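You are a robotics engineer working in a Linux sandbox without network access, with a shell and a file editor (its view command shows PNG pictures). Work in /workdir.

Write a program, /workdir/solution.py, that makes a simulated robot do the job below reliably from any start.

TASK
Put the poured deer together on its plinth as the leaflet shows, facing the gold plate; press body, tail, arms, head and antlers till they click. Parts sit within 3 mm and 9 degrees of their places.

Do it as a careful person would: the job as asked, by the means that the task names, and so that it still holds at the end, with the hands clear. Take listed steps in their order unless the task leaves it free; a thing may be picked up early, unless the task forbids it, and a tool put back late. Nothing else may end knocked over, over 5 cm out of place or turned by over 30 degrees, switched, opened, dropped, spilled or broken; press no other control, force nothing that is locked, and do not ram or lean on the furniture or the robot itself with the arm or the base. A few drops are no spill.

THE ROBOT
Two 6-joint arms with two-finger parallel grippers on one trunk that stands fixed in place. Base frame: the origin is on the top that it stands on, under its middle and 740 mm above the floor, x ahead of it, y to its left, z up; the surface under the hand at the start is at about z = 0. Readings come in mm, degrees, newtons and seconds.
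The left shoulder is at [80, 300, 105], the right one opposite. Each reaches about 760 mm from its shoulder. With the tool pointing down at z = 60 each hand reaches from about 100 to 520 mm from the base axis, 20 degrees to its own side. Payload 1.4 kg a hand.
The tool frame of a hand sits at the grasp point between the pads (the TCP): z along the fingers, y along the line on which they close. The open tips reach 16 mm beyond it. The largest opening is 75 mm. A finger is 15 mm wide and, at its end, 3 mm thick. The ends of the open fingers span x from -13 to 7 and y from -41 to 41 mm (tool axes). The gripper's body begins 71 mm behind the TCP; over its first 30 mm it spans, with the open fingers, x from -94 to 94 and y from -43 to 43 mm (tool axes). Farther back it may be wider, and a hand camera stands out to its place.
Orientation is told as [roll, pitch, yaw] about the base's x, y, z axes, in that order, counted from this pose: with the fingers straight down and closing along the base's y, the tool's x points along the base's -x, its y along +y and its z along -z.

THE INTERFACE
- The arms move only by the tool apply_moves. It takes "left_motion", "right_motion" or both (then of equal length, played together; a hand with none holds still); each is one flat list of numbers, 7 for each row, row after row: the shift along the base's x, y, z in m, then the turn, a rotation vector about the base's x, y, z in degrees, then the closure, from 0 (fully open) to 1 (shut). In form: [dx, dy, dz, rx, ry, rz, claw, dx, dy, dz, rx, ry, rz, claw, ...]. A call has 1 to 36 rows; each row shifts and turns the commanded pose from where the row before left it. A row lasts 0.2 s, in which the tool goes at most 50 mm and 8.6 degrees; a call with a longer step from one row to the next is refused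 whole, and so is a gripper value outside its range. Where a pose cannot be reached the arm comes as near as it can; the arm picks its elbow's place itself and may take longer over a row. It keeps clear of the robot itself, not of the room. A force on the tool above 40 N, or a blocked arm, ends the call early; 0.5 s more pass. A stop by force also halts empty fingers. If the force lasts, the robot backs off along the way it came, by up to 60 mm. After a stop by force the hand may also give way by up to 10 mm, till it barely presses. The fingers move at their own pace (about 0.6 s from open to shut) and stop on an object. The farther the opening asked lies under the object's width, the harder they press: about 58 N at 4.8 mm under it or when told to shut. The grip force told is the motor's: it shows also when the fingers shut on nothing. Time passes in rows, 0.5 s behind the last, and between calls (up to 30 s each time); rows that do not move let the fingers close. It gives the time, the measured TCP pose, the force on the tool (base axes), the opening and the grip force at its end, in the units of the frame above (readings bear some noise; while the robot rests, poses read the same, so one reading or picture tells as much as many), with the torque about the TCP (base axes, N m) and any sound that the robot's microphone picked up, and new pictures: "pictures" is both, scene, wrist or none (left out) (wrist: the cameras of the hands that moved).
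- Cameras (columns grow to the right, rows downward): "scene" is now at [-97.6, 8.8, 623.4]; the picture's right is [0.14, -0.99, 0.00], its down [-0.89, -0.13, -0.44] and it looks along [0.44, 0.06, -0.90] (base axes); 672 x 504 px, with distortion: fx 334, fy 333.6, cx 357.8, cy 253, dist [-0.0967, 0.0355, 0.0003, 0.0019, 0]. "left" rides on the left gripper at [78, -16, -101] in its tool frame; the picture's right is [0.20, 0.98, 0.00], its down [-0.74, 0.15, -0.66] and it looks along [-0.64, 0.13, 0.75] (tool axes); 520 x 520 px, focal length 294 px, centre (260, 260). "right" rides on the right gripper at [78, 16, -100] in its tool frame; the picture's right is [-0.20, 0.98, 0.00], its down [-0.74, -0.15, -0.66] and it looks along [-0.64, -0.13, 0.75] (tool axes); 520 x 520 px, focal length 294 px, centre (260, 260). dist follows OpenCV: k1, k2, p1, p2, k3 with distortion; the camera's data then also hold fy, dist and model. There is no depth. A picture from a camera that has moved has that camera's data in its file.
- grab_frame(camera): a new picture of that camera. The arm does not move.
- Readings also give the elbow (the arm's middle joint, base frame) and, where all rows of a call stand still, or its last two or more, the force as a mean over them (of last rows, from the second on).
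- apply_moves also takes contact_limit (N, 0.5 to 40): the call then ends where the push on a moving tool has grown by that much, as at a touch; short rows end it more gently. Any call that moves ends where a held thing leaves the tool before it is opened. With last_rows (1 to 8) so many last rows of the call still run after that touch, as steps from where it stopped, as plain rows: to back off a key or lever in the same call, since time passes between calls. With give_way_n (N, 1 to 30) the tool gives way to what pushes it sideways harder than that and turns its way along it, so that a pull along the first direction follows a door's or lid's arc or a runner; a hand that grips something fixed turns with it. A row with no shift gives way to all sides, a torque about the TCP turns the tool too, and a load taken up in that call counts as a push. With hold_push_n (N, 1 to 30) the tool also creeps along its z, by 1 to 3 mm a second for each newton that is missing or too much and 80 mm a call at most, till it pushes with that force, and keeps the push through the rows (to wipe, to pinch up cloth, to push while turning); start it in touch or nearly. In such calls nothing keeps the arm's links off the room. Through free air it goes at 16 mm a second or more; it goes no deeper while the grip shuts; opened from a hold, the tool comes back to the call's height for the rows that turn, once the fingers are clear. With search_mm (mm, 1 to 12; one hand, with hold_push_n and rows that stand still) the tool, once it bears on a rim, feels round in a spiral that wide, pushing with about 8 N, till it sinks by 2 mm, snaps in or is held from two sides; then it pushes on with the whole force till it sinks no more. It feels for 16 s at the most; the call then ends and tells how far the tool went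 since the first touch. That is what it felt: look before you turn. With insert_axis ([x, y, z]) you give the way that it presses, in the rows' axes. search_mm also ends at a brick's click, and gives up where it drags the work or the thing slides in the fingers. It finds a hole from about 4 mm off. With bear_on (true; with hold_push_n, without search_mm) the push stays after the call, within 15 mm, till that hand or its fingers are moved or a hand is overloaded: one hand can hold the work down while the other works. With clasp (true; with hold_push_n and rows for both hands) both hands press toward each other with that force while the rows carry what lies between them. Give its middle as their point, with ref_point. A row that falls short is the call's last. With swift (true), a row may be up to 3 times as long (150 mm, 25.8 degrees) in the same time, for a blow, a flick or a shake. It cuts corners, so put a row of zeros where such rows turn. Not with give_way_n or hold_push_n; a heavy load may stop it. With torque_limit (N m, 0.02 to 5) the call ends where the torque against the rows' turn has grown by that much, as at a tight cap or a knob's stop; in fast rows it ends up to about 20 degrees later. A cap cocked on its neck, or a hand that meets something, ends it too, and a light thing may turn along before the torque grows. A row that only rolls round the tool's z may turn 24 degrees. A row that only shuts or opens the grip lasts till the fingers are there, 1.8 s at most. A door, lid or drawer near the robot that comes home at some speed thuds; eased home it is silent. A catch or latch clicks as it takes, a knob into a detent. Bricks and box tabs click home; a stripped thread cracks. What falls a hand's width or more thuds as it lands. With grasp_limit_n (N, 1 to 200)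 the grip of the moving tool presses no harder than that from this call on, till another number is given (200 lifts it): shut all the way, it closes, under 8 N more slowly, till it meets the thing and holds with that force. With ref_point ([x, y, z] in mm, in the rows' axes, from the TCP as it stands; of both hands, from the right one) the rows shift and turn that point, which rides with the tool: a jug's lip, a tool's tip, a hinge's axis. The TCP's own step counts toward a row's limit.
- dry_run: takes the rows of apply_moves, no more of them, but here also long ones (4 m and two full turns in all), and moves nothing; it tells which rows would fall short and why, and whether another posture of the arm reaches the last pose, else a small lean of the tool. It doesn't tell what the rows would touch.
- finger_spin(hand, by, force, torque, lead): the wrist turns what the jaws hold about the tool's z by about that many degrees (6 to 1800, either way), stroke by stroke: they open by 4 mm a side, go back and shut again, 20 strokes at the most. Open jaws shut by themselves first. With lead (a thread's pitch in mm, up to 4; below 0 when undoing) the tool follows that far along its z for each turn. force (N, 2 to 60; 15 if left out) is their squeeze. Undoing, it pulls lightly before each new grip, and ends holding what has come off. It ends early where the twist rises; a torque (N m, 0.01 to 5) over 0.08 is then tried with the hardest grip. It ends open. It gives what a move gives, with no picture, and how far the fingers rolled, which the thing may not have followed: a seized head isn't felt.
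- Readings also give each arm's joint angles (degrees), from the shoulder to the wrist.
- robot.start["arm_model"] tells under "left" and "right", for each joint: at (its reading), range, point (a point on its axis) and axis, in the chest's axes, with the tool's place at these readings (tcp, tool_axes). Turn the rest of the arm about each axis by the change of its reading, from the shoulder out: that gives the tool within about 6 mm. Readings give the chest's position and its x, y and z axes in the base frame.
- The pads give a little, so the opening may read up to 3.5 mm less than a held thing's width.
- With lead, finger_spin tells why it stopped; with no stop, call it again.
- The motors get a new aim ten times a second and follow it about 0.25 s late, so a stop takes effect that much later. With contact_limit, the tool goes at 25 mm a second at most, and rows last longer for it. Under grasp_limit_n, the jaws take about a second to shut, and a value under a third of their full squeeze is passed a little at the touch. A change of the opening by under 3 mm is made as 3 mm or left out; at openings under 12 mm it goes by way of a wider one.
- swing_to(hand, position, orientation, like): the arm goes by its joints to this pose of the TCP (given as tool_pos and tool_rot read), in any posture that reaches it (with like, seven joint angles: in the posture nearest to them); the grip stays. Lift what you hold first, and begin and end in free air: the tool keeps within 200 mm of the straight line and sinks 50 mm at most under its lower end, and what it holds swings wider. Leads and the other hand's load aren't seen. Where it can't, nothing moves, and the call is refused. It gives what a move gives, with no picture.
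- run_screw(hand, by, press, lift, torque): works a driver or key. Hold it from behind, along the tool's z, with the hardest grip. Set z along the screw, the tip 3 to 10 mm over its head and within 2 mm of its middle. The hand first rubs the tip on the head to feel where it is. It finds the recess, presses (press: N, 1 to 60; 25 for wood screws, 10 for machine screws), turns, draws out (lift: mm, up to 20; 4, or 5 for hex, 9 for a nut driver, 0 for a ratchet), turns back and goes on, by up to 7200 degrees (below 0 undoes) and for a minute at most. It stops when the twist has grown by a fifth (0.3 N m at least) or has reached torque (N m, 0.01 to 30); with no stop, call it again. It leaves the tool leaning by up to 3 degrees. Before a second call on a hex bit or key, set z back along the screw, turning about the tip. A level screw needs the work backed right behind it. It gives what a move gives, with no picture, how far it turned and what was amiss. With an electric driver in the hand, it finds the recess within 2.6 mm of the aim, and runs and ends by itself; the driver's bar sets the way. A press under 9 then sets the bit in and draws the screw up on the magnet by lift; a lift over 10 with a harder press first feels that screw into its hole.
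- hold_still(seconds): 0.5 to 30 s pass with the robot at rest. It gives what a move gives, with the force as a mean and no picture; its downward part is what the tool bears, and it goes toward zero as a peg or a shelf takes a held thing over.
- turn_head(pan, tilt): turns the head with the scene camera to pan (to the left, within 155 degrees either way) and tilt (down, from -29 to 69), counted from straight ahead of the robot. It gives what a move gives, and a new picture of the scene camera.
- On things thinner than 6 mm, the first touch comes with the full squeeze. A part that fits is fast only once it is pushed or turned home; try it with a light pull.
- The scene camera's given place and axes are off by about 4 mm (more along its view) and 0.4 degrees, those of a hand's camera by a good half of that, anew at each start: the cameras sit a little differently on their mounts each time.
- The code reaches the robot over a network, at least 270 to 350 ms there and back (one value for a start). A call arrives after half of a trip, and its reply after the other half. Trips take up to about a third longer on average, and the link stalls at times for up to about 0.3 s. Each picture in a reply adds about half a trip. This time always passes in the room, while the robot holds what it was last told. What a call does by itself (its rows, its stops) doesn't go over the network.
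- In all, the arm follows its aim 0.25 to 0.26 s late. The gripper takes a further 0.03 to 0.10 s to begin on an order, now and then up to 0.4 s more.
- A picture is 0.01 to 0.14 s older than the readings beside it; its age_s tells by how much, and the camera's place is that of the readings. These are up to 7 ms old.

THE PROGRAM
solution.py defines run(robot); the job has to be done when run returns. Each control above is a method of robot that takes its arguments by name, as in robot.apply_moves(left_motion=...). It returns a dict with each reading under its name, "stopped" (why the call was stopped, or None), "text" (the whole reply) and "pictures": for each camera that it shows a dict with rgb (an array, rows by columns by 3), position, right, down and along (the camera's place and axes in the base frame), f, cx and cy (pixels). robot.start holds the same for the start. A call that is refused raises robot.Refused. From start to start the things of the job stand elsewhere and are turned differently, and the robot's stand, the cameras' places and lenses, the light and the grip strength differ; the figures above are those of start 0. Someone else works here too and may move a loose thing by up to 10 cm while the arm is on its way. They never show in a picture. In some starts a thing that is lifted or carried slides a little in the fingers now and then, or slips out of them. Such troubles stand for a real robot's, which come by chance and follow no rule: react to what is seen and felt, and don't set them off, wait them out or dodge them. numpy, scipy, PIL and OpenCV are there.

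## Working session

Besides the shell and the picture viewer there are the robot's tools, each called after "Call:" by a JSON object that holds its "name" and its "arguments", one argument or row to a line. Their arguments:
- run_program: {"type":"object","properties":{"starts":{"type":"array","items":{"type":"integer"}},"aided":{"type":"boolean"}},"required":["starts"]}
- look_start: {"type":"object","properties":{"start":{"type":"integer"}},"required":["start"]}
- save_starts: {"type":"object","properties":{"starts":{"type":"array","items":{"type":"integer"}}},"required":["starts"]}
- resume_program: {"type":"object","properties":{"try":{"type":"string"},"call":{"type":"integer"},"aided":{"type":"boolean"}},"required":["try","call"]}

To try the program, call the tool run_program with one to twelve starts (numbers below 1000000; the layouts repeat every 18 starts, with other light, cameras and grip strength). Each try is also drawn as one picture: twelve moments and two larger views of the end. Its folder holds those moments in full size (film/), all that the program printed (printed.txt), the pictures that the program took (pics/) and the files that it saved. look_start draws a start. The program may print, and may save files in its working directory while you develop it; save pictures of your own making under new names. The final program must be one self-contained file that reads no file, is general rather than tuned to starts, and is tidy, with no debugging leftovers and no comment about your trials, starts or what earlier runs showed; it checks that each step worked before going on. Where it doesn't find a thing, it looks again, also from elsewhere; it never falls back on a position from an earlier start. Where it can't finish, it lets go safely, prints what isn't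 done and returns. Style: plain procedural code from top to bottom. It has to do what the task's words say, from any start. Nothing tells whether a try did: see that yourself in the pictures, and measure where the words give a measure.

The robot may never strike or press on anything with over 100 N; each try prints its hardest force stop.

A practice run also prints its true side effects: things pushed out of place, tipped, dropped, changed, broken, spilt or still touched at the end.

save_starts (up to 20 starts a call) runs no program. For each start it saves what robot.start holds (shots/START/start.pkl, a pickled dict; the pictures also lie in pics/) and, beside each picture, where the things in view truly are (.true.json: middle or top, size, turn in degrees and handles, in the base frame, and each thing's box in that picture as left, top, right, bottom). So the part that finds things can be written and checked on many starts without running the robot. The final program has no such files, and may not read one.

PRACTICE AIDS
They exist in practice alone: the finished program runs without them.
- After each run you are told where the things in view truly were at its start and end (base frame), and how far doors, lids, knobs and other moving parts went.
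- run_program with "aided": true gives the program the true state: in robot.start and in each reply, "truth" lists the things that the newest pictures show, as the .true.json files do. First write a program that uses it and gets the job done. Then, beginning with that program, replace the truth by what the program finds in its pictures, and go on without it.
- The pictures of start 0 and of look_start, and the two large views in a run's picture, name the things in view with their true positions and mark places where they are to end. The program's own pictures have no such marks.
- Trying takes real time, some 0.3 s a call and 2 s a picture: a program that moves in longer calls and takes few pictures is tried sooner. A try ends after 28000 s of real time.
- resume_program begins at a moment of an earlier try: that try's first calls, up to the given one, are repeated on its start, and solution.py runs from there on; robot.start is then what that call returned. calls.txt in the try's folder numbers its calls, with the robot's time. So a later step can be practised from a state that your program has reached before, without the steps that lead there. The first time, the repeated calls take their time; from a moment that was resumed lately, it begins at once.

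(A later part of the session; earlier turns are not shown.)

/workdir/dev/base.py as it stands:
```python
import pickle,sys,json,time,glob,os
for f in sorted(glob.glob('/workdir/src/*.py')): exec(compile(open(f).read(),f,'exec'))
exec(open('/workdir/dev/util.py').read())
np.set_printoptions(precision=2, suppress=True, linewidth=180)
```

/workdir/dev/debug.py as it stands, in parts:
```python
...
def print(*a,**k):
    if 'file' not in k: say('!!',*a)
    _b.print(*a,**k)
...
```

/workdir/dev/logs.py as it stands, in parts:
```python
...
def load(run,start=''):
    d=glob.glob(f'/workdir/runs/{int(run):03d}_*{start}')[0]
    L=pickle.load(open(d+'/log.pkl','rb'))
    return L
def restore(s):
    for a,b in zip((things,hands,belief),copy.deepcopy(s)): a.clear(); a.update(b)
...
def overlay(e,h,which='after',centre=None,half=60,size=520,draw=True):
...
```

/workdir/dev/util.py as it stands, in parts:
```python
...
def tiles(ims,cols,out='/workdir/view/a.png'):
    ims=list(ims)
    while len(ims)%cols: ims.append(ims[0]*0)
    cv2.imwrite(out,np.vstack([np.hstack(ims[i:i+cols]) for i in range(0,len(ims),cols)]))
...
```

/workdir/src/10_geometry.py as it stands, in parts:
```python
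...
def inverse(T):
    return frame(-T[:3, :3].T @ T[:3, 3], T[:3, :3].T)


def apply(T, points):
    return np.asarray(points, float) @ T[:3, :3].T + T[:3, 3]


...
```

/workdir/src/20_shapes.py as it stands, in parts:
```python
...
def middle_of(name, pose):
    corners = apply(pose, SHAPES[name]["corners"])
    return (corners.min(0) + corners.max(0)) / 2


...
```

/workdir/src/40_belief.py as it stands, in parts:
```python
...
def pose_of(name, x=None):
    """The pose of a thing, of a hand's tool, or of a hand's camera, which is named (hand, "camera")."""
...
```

View /workdir/view/a.png

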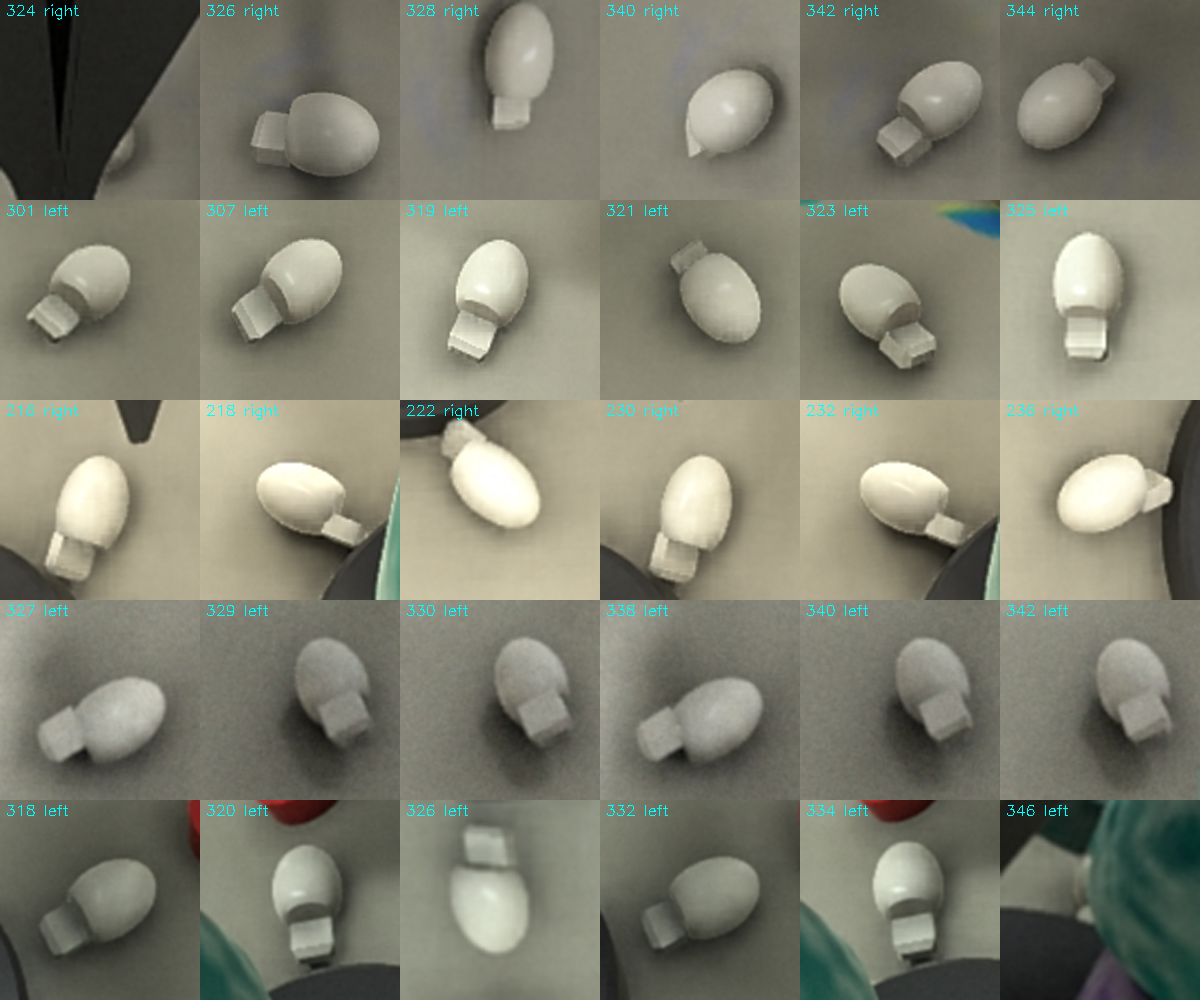

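```bash
cd /workdir && export OMP_NUM_THREADS=1 OPENBLAS_NUM_THREADS=1 && cat > /tmp/a.py <<'E'
exec(open('/workdir/dev/logs.py').read())
ims=[]
for r,s in ((28,6),(28,13),(28,16),(26,7)):
    L=load(r,f'start{s}'); rows={0:[],180:[]}
    for e in L:
        t=[x for x in e['truth'] if 'collar' in x['name'] and x['centre'][2]<9]
        if not t: continue
        restore(e['after'])
        if 'collar' not in things: continue
        for h in e['pics']:
            c=apply(inverse(pose_of((h,'camera'))),pose_of('collar')[:3,3])
            if np.linalg.norm(middle_of('collar',pose_of('collar'))-t[0]['centre'])>20: continue
            if c[2]<50 or np.abs(c[:2]/c[2]).max()>0.7: continue
            k=0 if t[0]['tilt']<20 else 180 if t[0]['tilt']>160 else None
            if k is not None and e['call'] not in [x[1]['call'] for x in rows[k]]: rows[k].append((c[2],e,h))
    for k in rows:
        rr=sorted(rows[k],key=lambda x:x[0])[:3]; print(r,s,k,[(int(x[0]),x[1]['call']) for x in rr])
        for d,e,h in rr:
            restore(e['after']); ims.append(overlay(e,h,'after',apply(pose_of('collar'),(0,0,6)),22,220,False))
        ims+= [np.zeros((220,220,3),np.uint8)]*(3-len(rr))
tiles(ims,6)
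E
python /tmp/a.py
```

```text
28 6 0 [(142, 203), (144, 600), (152, 13)]
28 6 180 []
28 13 0 [(106, 143), (148, 868), (161, 34)]
28 13 180 [(143, 898), (143, 919), (143, 932)]
28 16 0 [(96, 364), (99, 368), (116, 361)]
28 16 180 [(138, 971), (160, 959), (162, 968)]
26 7 0 [(142, 412), (164, 410), (171, 11)]
26 7 180 [(143, 436), (158, 422), (159, 428)]
```

View /workdir/view/a.png

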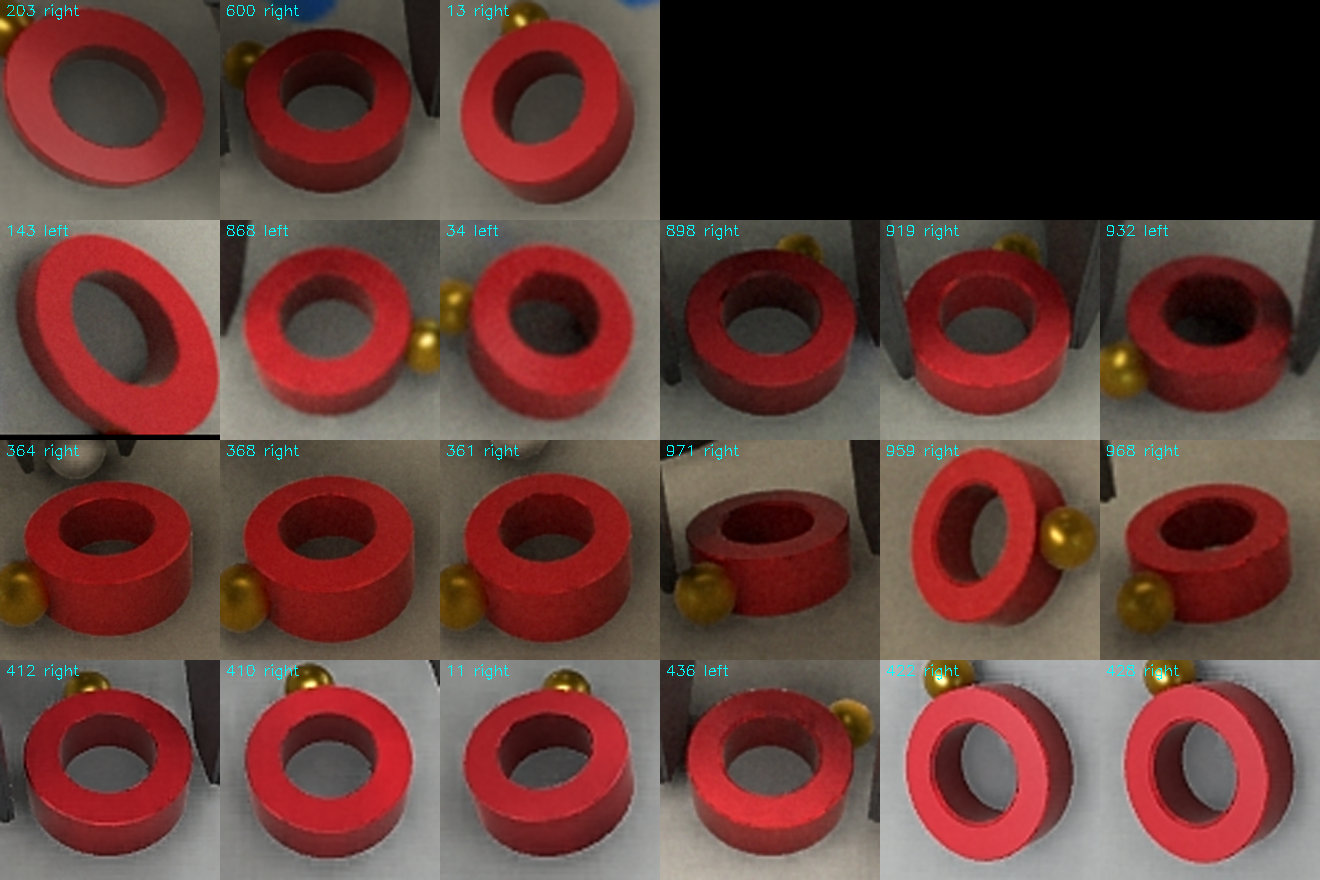

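```bash
cd /workdir && export OMP_NUM_THREADS=1 OPENBLAS_NUM_THREADS=1 && for s in 6 8 12 13 16; do echo == $s; grep -E "DROP|FALLEN|!!" runs/028_start$s/out.txt | grep -v "slipped out\|refused" | cut -c1-190 | awk '{k=$0; sub(/^\[[0-9]+\] /,"",k); if(k!=p) print; p=k}' | head -34; done
```

```text
== 6
[54] DROP first leg from [282.   97.7  51.4] up [ 0. -0.  1.]
[66] FALLEN first leg True [316.1 146.5  15.8] up [0.03, -1.0, -0.03] tilt 91 low 0.3 None truth [([323.0, 149.0, 15.0], 94, 91.0)] 12s
[76] FALLEN first leg True [316.  146.2  15.9] up [0.99, 0.16, -0.05] tilt 92 low 0.4 None truth [([323.0, 149.0, 15.0], 94, 91.0)] 13s
[187] DROP body from [216.2 -40.9  93.2] up [ 0. -0.  1.]
[211] FALLEN body False [214.2 -46.9  77.2] up [0.23, -0.03, -0.97] tilt 166 low 37.6 None truth [([222.0, -47.0, 97.0], 11, -97.0)] 190s
[225] FALLEN body False [203.1 -46.   76.1] up [-0.17, -0.01, -0.99] tilt 170 low 37.2 None truth [([222.0, -47.0, 97.0], 11, -96.0)] 221s
[241] FALLEN body True [197.7 -47.1  91.6] up [-0.05, 0.12, 0.99] tilt 7 low 53.7 None truth [([208.0, -44.0, 94.0], 7, -47.0)] 154s
[267] FALLEN body True [113.9 -58.2  36.6] up [0.0, -0.0, 1.0] tilt 0 low 0.1 None truth [([123.0, -58.0, 37.0], 0, -93.0)] 27s
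[314] DROP tail from [249.8 -55.9  83.5] up [ 0. -0.  1.]
[336] FALLEN tail False [ 383.2 -134.6  143.5] up [-0.47, 0.87, 0.12] tilt 82 low 134.3 None truth [] 65s
[344] FALLEN tail True [320.9 -22.8   7.4] up [-0.31, 0.95, 0.04] tilt 87 low -0.8 None truth [([330.0, -22.0, 8.0], 90, -25.0)] 16s
[433] !! orange arm: the orange arm is not where it should be
[468] DROP orange arm from [236.9  81.4 153.7] up [-0.7  0.7 -0. ]
[480] FALLEN orange arm True [527.9 102.6  10.4] up [-0.18, 0.98, -0.13] tilt 97 low 0.2 None truth [([539.0, 109.0, 10.0], 97, -144.0)] 9s
[490] FALLEN orange arm True [528.  102.8  11.3] up [-0.17, 0.98, -0.12] tilt 96 low 1.2 None truth [([539.0, 109.0, 10.0], 97, -144.0)] 8s
[605] DROP collar from [254.5 -91.4 106.2] up [-0.  -0.1  1. ]
[617] FALLEN collar False [254.2 -88.    6. ] up [0.0, 0.0, 1.0] tilt 0 low 0.0 None truth [] 0s
[632] FALLEN collar True [ 373.1 -211.3   16.4] up [-0.84, 0.55, 0.0] tilt 89 low 0.5 None truth [([386.0, -210.0, 14.0], 90, -48.0)] 15s
[696] DROP head from [392.7 133.5  91.1] up [-0.2  0.   1. ]
[708] FALLEN head True [328.9 172.4  22.3] up [-0.0, 0.01, 1.0] tilt 0 low -0.8 None truth [([338.0, 173.0, 23.0], 0, 23.0)] 30s
[718] FALLEN head True [329.1 172.2  22.3] up [-0.0, 0.01, 1.0] tilt 0 low -0.8 None truth [([338.0, 173.0, 23.0], 0, 23.0)] 28s
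[776] !! gold antler: the fingers missed the gold antler
[803] DROP gold antler from [219.8 -55.  210.8] up [-0. -0.  1.]
[815] FALLEN gold antler False [216.5 -62.2   7.4] up [0.0, 1.0, 0.1] tilt 84 low 0.0 None truth [] 1s
[830] !! gold antler: the gold antler is nowhere to be seen
[840] FALLEN gold antler False [216.5 -62.2   7.4] up [0.0, 1.0, 0.1] tilt 84 low 0.0 None truth [] 0s
[855] !! gold antler: the gold antler is nowhere to be seen
[870] FALLEN gold antler False [451.9 385.9   7.4] up [0.0, -1.0, 0.1] tilt 84 low 0.0 None truth [] 1s
[885] !! gold antler: the gold antler is nowhere to be seen
[896] FALLEN gold antler False [451.9 385.9   7.4] up [0.0, -1.0, 0.1] tilt 84 low 0.0 None truth [] 1s
[911] !! gold antler: the gold antler is nowhere to be seen
[922] FALLEN gold antler False [451.9 385.9   7.4] up [0.0, -1.0, 0.1] tilt 84 low 0.0 None truth [] 1s
[937] !! gold antler: the gold antler is nowhere to be seen
[937] !! Stopping: the gold antler could not be brought home.
== 8
[61] FALLEN tail False [ 544.  -258.4  136.7] up [0.52, 0.51, 0.69] tilt 46 low 122.6 None truth [] 39s
[74] FALLEN tail True [324.1 -28.8  50. ] up [0.15, 0.2, 0.97] tilt 14 low 34.1 None truth [([319.0, -25.0, 51.0], 3, -93.0)] 30s
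[97] DROP first leg from [316.3 304.9  46.1] up [ 0. -0.  1.]
[111] FALLEN first leg True [347.7 316.5  15.7] up [-0.23, -0.97, -0.07] tilt 93 low -0.0 None truth [([344.0, 320.0, 15.0], 94, 122.0)] 11s
[213] DROP body from [447.  256.   58.6] up [0. 0. 1.]
[227] FALLEN body True [444.6 241.4  36.2] up [0.0, -0.01, 1.0] tilt 0 low -0.4 None truth [([439.0, 243.0, 37.0], 0, -166.0)] 35s
[291] DROP tail from [345.7  52.1 140.4] up [-0.1  0.2  1. ]
[307] FALLEN tail True [411.2  29.5  13.2] up [0.02, -0.69, -0.73] tilt 136 low -0.7 None truth [([407.0, 34.0, 8.0], 92, 5.0)] 11s
[311] !! tail: the tail is not where it should be
[329] FALLEN tail False [371.4  -4.8 112.1] up [-0.19, 0.77, 0.61] tilt 52 low 98.9 None truth [] 87s
[331] !! tail: no camera gets a free view
[355] !! Stopping: the tail could not be brought home.
[357] !! Not done: tail, orange arm, green arm, collar, head, gold antler, blue antler.
== 12
[64] DROP first leg from [297.6   6.8  47.2] up [-0.  0.  1.]
[76] FALLEN first leg True [235.  -29.1  15.3] up [0.99, 0.11, -0.05] tilt 93 low -0.3 None truth [([239.0, -29.0, 15.0], 94, 121.0)] 11s
[84] FALLEN first leg True [235.8 -29.8  15.3] up [-0.53, 0.85, -0.07] tilt 93 low -0.5 None truth [([239.0, -29.0, 15.0], 94, 121.0)] 11s
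[206] DROP tail from [213.9 -48.   99.5] up [-0.1  0.   1. ]
[222] FALLEN tail True [221.2 -28.7  12. ] up [0.63, -0.68, -0.37] tilt 111 low 0.5 None truth [([225.0, -27.0, 8.0], 84, 117.0)] 42s
[222] !! tail: there is no way to take hold of the tail
[238] FALLEN tail True [220.  -27.9   8.6] up [0.91, 0.4, 0.06] tilt 86 low -0.3 None truth [([225.0, -27.0, 8.0], 84, 117.0)] 51s
[246] !! Stopping: the tail could not be brought home.
[248] !! Not done: tail, orange arm, green arm, collar, head, gold antler, blue antler.
== 13
[64] FALLEN tail False [ 359.4 -508.8   40.5] up [0.0, -0.93, 0.37] tilt 68 low 31.8 None truth [] 2s
[74] FALLEN tail True [ 367.8 -148.2   51.1] up [-0.09, 0.09, 0.99] tilt 7 low 35.2 None truth [([376.0, -147.0, 51.0], 6, -105.0)] 21s
[93] DROP first leg from [341.  271.   53.7] up [ 0. -0.  1.]
[107] FALLEN first leg True [375.2 284.1  17.6] up [-0.0, 0.01, 1.0] tilt 0 low -0.5 None truth [([383.0, 284.0, 18.0], 0, 91.0)] 16s
[187] DROP body from [373.7 146.3  95.8] up [0.  0.2 1. ]
[204] FALLEN body True [356.6  -8.6  28.6] up [0.01, -0.91, -0.41] tilt 114 low -1.4 None truth [([362.0, -11.0, 20.0], 114, 166.0)] 32s
[301] DROP tail from [390.3 -52.6 105.2] up [-0.1  0.3  0.9]
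[323] FALLEN tail False [548.9 -64.8 156.2] up [-0.71, 0.7, -0.13] tilt 97 low 147.5 None truth [] 60s
[330] FALLEN tail True [429.1  96.1   8.4] up [0.84, -0.55, -0.04] tilt 92 low -0.4 None truth [([437.0, 96.0, 7.0], 81, -166.0)] 11s
[330] !! tail: there is no way to take hold of the tail
[342] FALLEN tail True [429.   95.7   8.3] up [0.17, -0.97, 0.15] tilt 81 low 0.1 None truth [([437.0, 96.0, 7.0], 81, -166.0)] 13s
[386] FALLEN tail False [359.1 175.2  57.4] up [-0.89, -0.22, 0.4] tilt 66 low 47.1 None truth [] 77s
[405] FALLEN tail False [ 657.8 -510.3   80.7] up [0.64, -0.76, -0.09] tilt 95 low 71.7 None truth [] 34s
[412] FALLEN tail False [546.2 412.9   9.6] up [0.96, 0.0, 0.29] tilt 73 low 0.0 None truth [] 1s
[428] FALLEN tail False [365.4 243.5 171.8] up [-0.18, -0.75, 0.64] tilt 50 low 161.3 None truth [] 51s
[442] FALLEN tail False [343.3 275.4 144.8] up [-0.07, 0.98, 0.16] tilt 80 low 136.0 None truth [] 42s
[451] FALLEN tail True [475.1 -10.3   8. ] up [0.32, -0.93, 0.16] tilt 81 low -0.3 None truth [([483.0, -10.0, 7.0], 81, 82.0)] 12s
[590] DROP orange arm from [ 359.9 -170.4  151.9] up [-0.6  0.7  0.4]
[605] FALLEN orange arm True [ 452.5 -242.1   10. ] up [-0.18, 0.98, -0.12] tilt 96 low -0.2 None truth [([466.0, -239.0, 10.0], 97, -127.0)] 10s
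[688] FALLEN green arm True [420.7  50.3  10. ] up [-0.09, -0.99, -0.05] tilt 92 low 0.1 None truth [([430.0, 52.0, 10.0], 93, -174.0)] 12s
[696] FALLEN green arm True [420.7  50.3  10.1] up [-0.1, -0.99, -0.05] tilt 92 low 0.1 None truth [([430.0, 52.0, 10.0], 93, -174.0)] 12s
[799] FALLEN green arm True [365.7 294.1   9.9] up [-0.1, -0.99, -0.05] tilt 92 low -0.1 None truth [([374.0, 294.0, 10.0], 93, 177.0)] 9s
[875] DROP collar from [345.1  95.5 113.3] up [-0.   0.1  1. ]
[889] FALLEN collar True [362.2  85.7   5.3] up [-0.03, 0.01, 1.0] tilt 1 low -1.1 None truth [([372.0, 86.0, 6.0], 180, -172.0)] 16s
[962] DROP head from [361.3 186.4 152.2] up [-0.  0.  1.]
[976] FALLEN head True [291.5 154.7  25.7] up [0.0, -1.0, -0.06] tilt 93 low -1.3 None truth [([295.0, 154.0, 26.0], 94, -19.0)] 35s
[1061] DROP gold antler from [397.9 -37.7 101.5] up [0. 0. 1.]
[1077] FALLEN gold antler True [322.3  22.6   7.3] up [-0.1, 0.99, -0.11] tilt 96 low -0.2 None truth [([335.0, 20.0, 5.0], 96, -53.0)] 11s
[1151] DROP blue antler from [ 362.2 -183.1   94.9] up [-0. -0.  1.]
[1166] FALLEN blue antler True [ 393.  -270.7    7.6] up [-0.1, -0.99, -0.1] tilt 95 low 0.2 None truth [([408.0, -268.0, 6.0], 96, -155.0)] 8s
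[1192] FALLEN blue antler True [ 394.7 -264.8    7.5] up [-0.11, -0.99, -0.09] tilt 95 low 0.1 None truth [([411.0, -262.0, 6.0], 96, -151.0)] 10s
[1240] !! The deer is put together.
== 16
[56] DROP first leg from [253.4 232.8  39.1] up [-0. -0.  1.]
[69] FALLEN first leg True [225.9 162.3  15.7] up [0.99, -0.16, -0.07] tilt 93 low -0.1 None truth [([229.0, 161.0, 15.0], 94, -166.0)] 13s
[77] FALLEN first leg True [225.9 162.1  15.4] up [0.98, -0.2, -0.07] tilt 94 low -0.4 None truth [([229.0, 161.0, 15.0], 94, -166.0)] 10s
[88] !! first leg: the first leg is not where it should be
[101] FALLEN first leg True [225.9 162.4  15.5] up [1.0, -0.04, -0.07] tilt 93 low -0.3 None truth [([229.0, 161.0, 15.0], 94, -166.0)] 15s
[160] !! second leg: the second leg is not where it should be
[221] DROP body from [389.5 154.7  80.6] up [-0. -0.  1.]
[233] FALLEN body True [325.2 286.7  30.8] up [-0.0, 0.99, -0.14] tilt 97 low -1.2 None truth [([331.0, 290.0, 29.0], 98, 169.0)] 40s
[241] FALLEN body True [325.4 287.2  30.9] up [-0.01, 0.99, -0.13] tilt 97 low -1.2 None truth [([331.0, 290.0, 29.0], 98, 169.0)] 41s
[308] DROP tail from [413.2   2.8 106.8] up [0. 0. 1.]
[328] FALLEN tail False [355.   27.5 164.5] up [-0.62, 0.19, -0.77] tilt 139 low 150.7 None truth [] 78s
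[342] FALLEN tail False [315.9  57.6 170.3] up [0.1, -0.12, 0.99] tilt 9 low 154.9 None truth [] 51s
[355] FALLEN tail True [415.1  21.4   7.3] up [0.52, 0.86, 0.0] tilt 89 low -1.0 None truth [([416.0, 21.0, 8.0], 92, 19.0)] 40s
[404] !! tail: the right arm stopped on its way: out of reach
[515] DROP orange arm from [277.  214.7  63.9] up [-0.   0.9 -0.4]
[527] FALLEN orange arm True [297.8 156.2  13. ] up [-0.93, 0.02, -0.36] tilt 110 low -2.1 None truth [([300.0, 157.0, 15.0], 110, -62.0)] 11s
[535] FALLEN orange arm True [297.7 156.3  13.3] up [-0.93, -0.01, -0.36] tilt 110 low -1.8 None truth [([300.0, 157.0, 15.0], 110, -62.0)] 10s
[686] !! orange arm: the orange arm does not go in
[817] FALLEN orange arm True [ 394.3 -449.5   12.1] up [0.14, 0.98, 0.17] tilt 80 low 2.2 None truth [([400.0, -444.0, 9.0], 80, -39.0)] 7s
[827] FALLEN orange arm True [ 394.6 -449.    10.8] up [0.16, 0.97, 0.18] tilt 79 low 0.9 None truth [([400.0, -444.0, 9.0], 80, -39.0)] 7s
[948] DROP collar from [435.2 -31.5  78.4] up [ 0.1 -0.   1. ]
[963] FALLEN collar True [432.7 -32.7   5.7] up [-0.0, -0.01, 1.0] tilt 0 low -0.5 None truth [([434.0, -34.0, 6.0], 180, 134.0)] 12s
[1019] !! head: the left arm stopped on its way: stopped in row 8 (left hand): the held thing left the tool; the commanded pose is now the measured one
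[1032] FALLEN head True [446.6 390.8  22.3] up [-0.0, 0.01, 1.0] tilt 0 low -0.8 None truth [([449.0, 388.0, 23.0], 0, 67.0)] 30s
[1047] !! head: the body is not where it should be
[1142] DROP gold antler from [380.6  71.3 235.4] up [-0.   0.1  1. ]
[1153] !! gold antler: no camera gets a free view
[1177] !! Stopping: the gold antler could not be brought home.
[1179] !! Not done: gold antler, blue antler.
```

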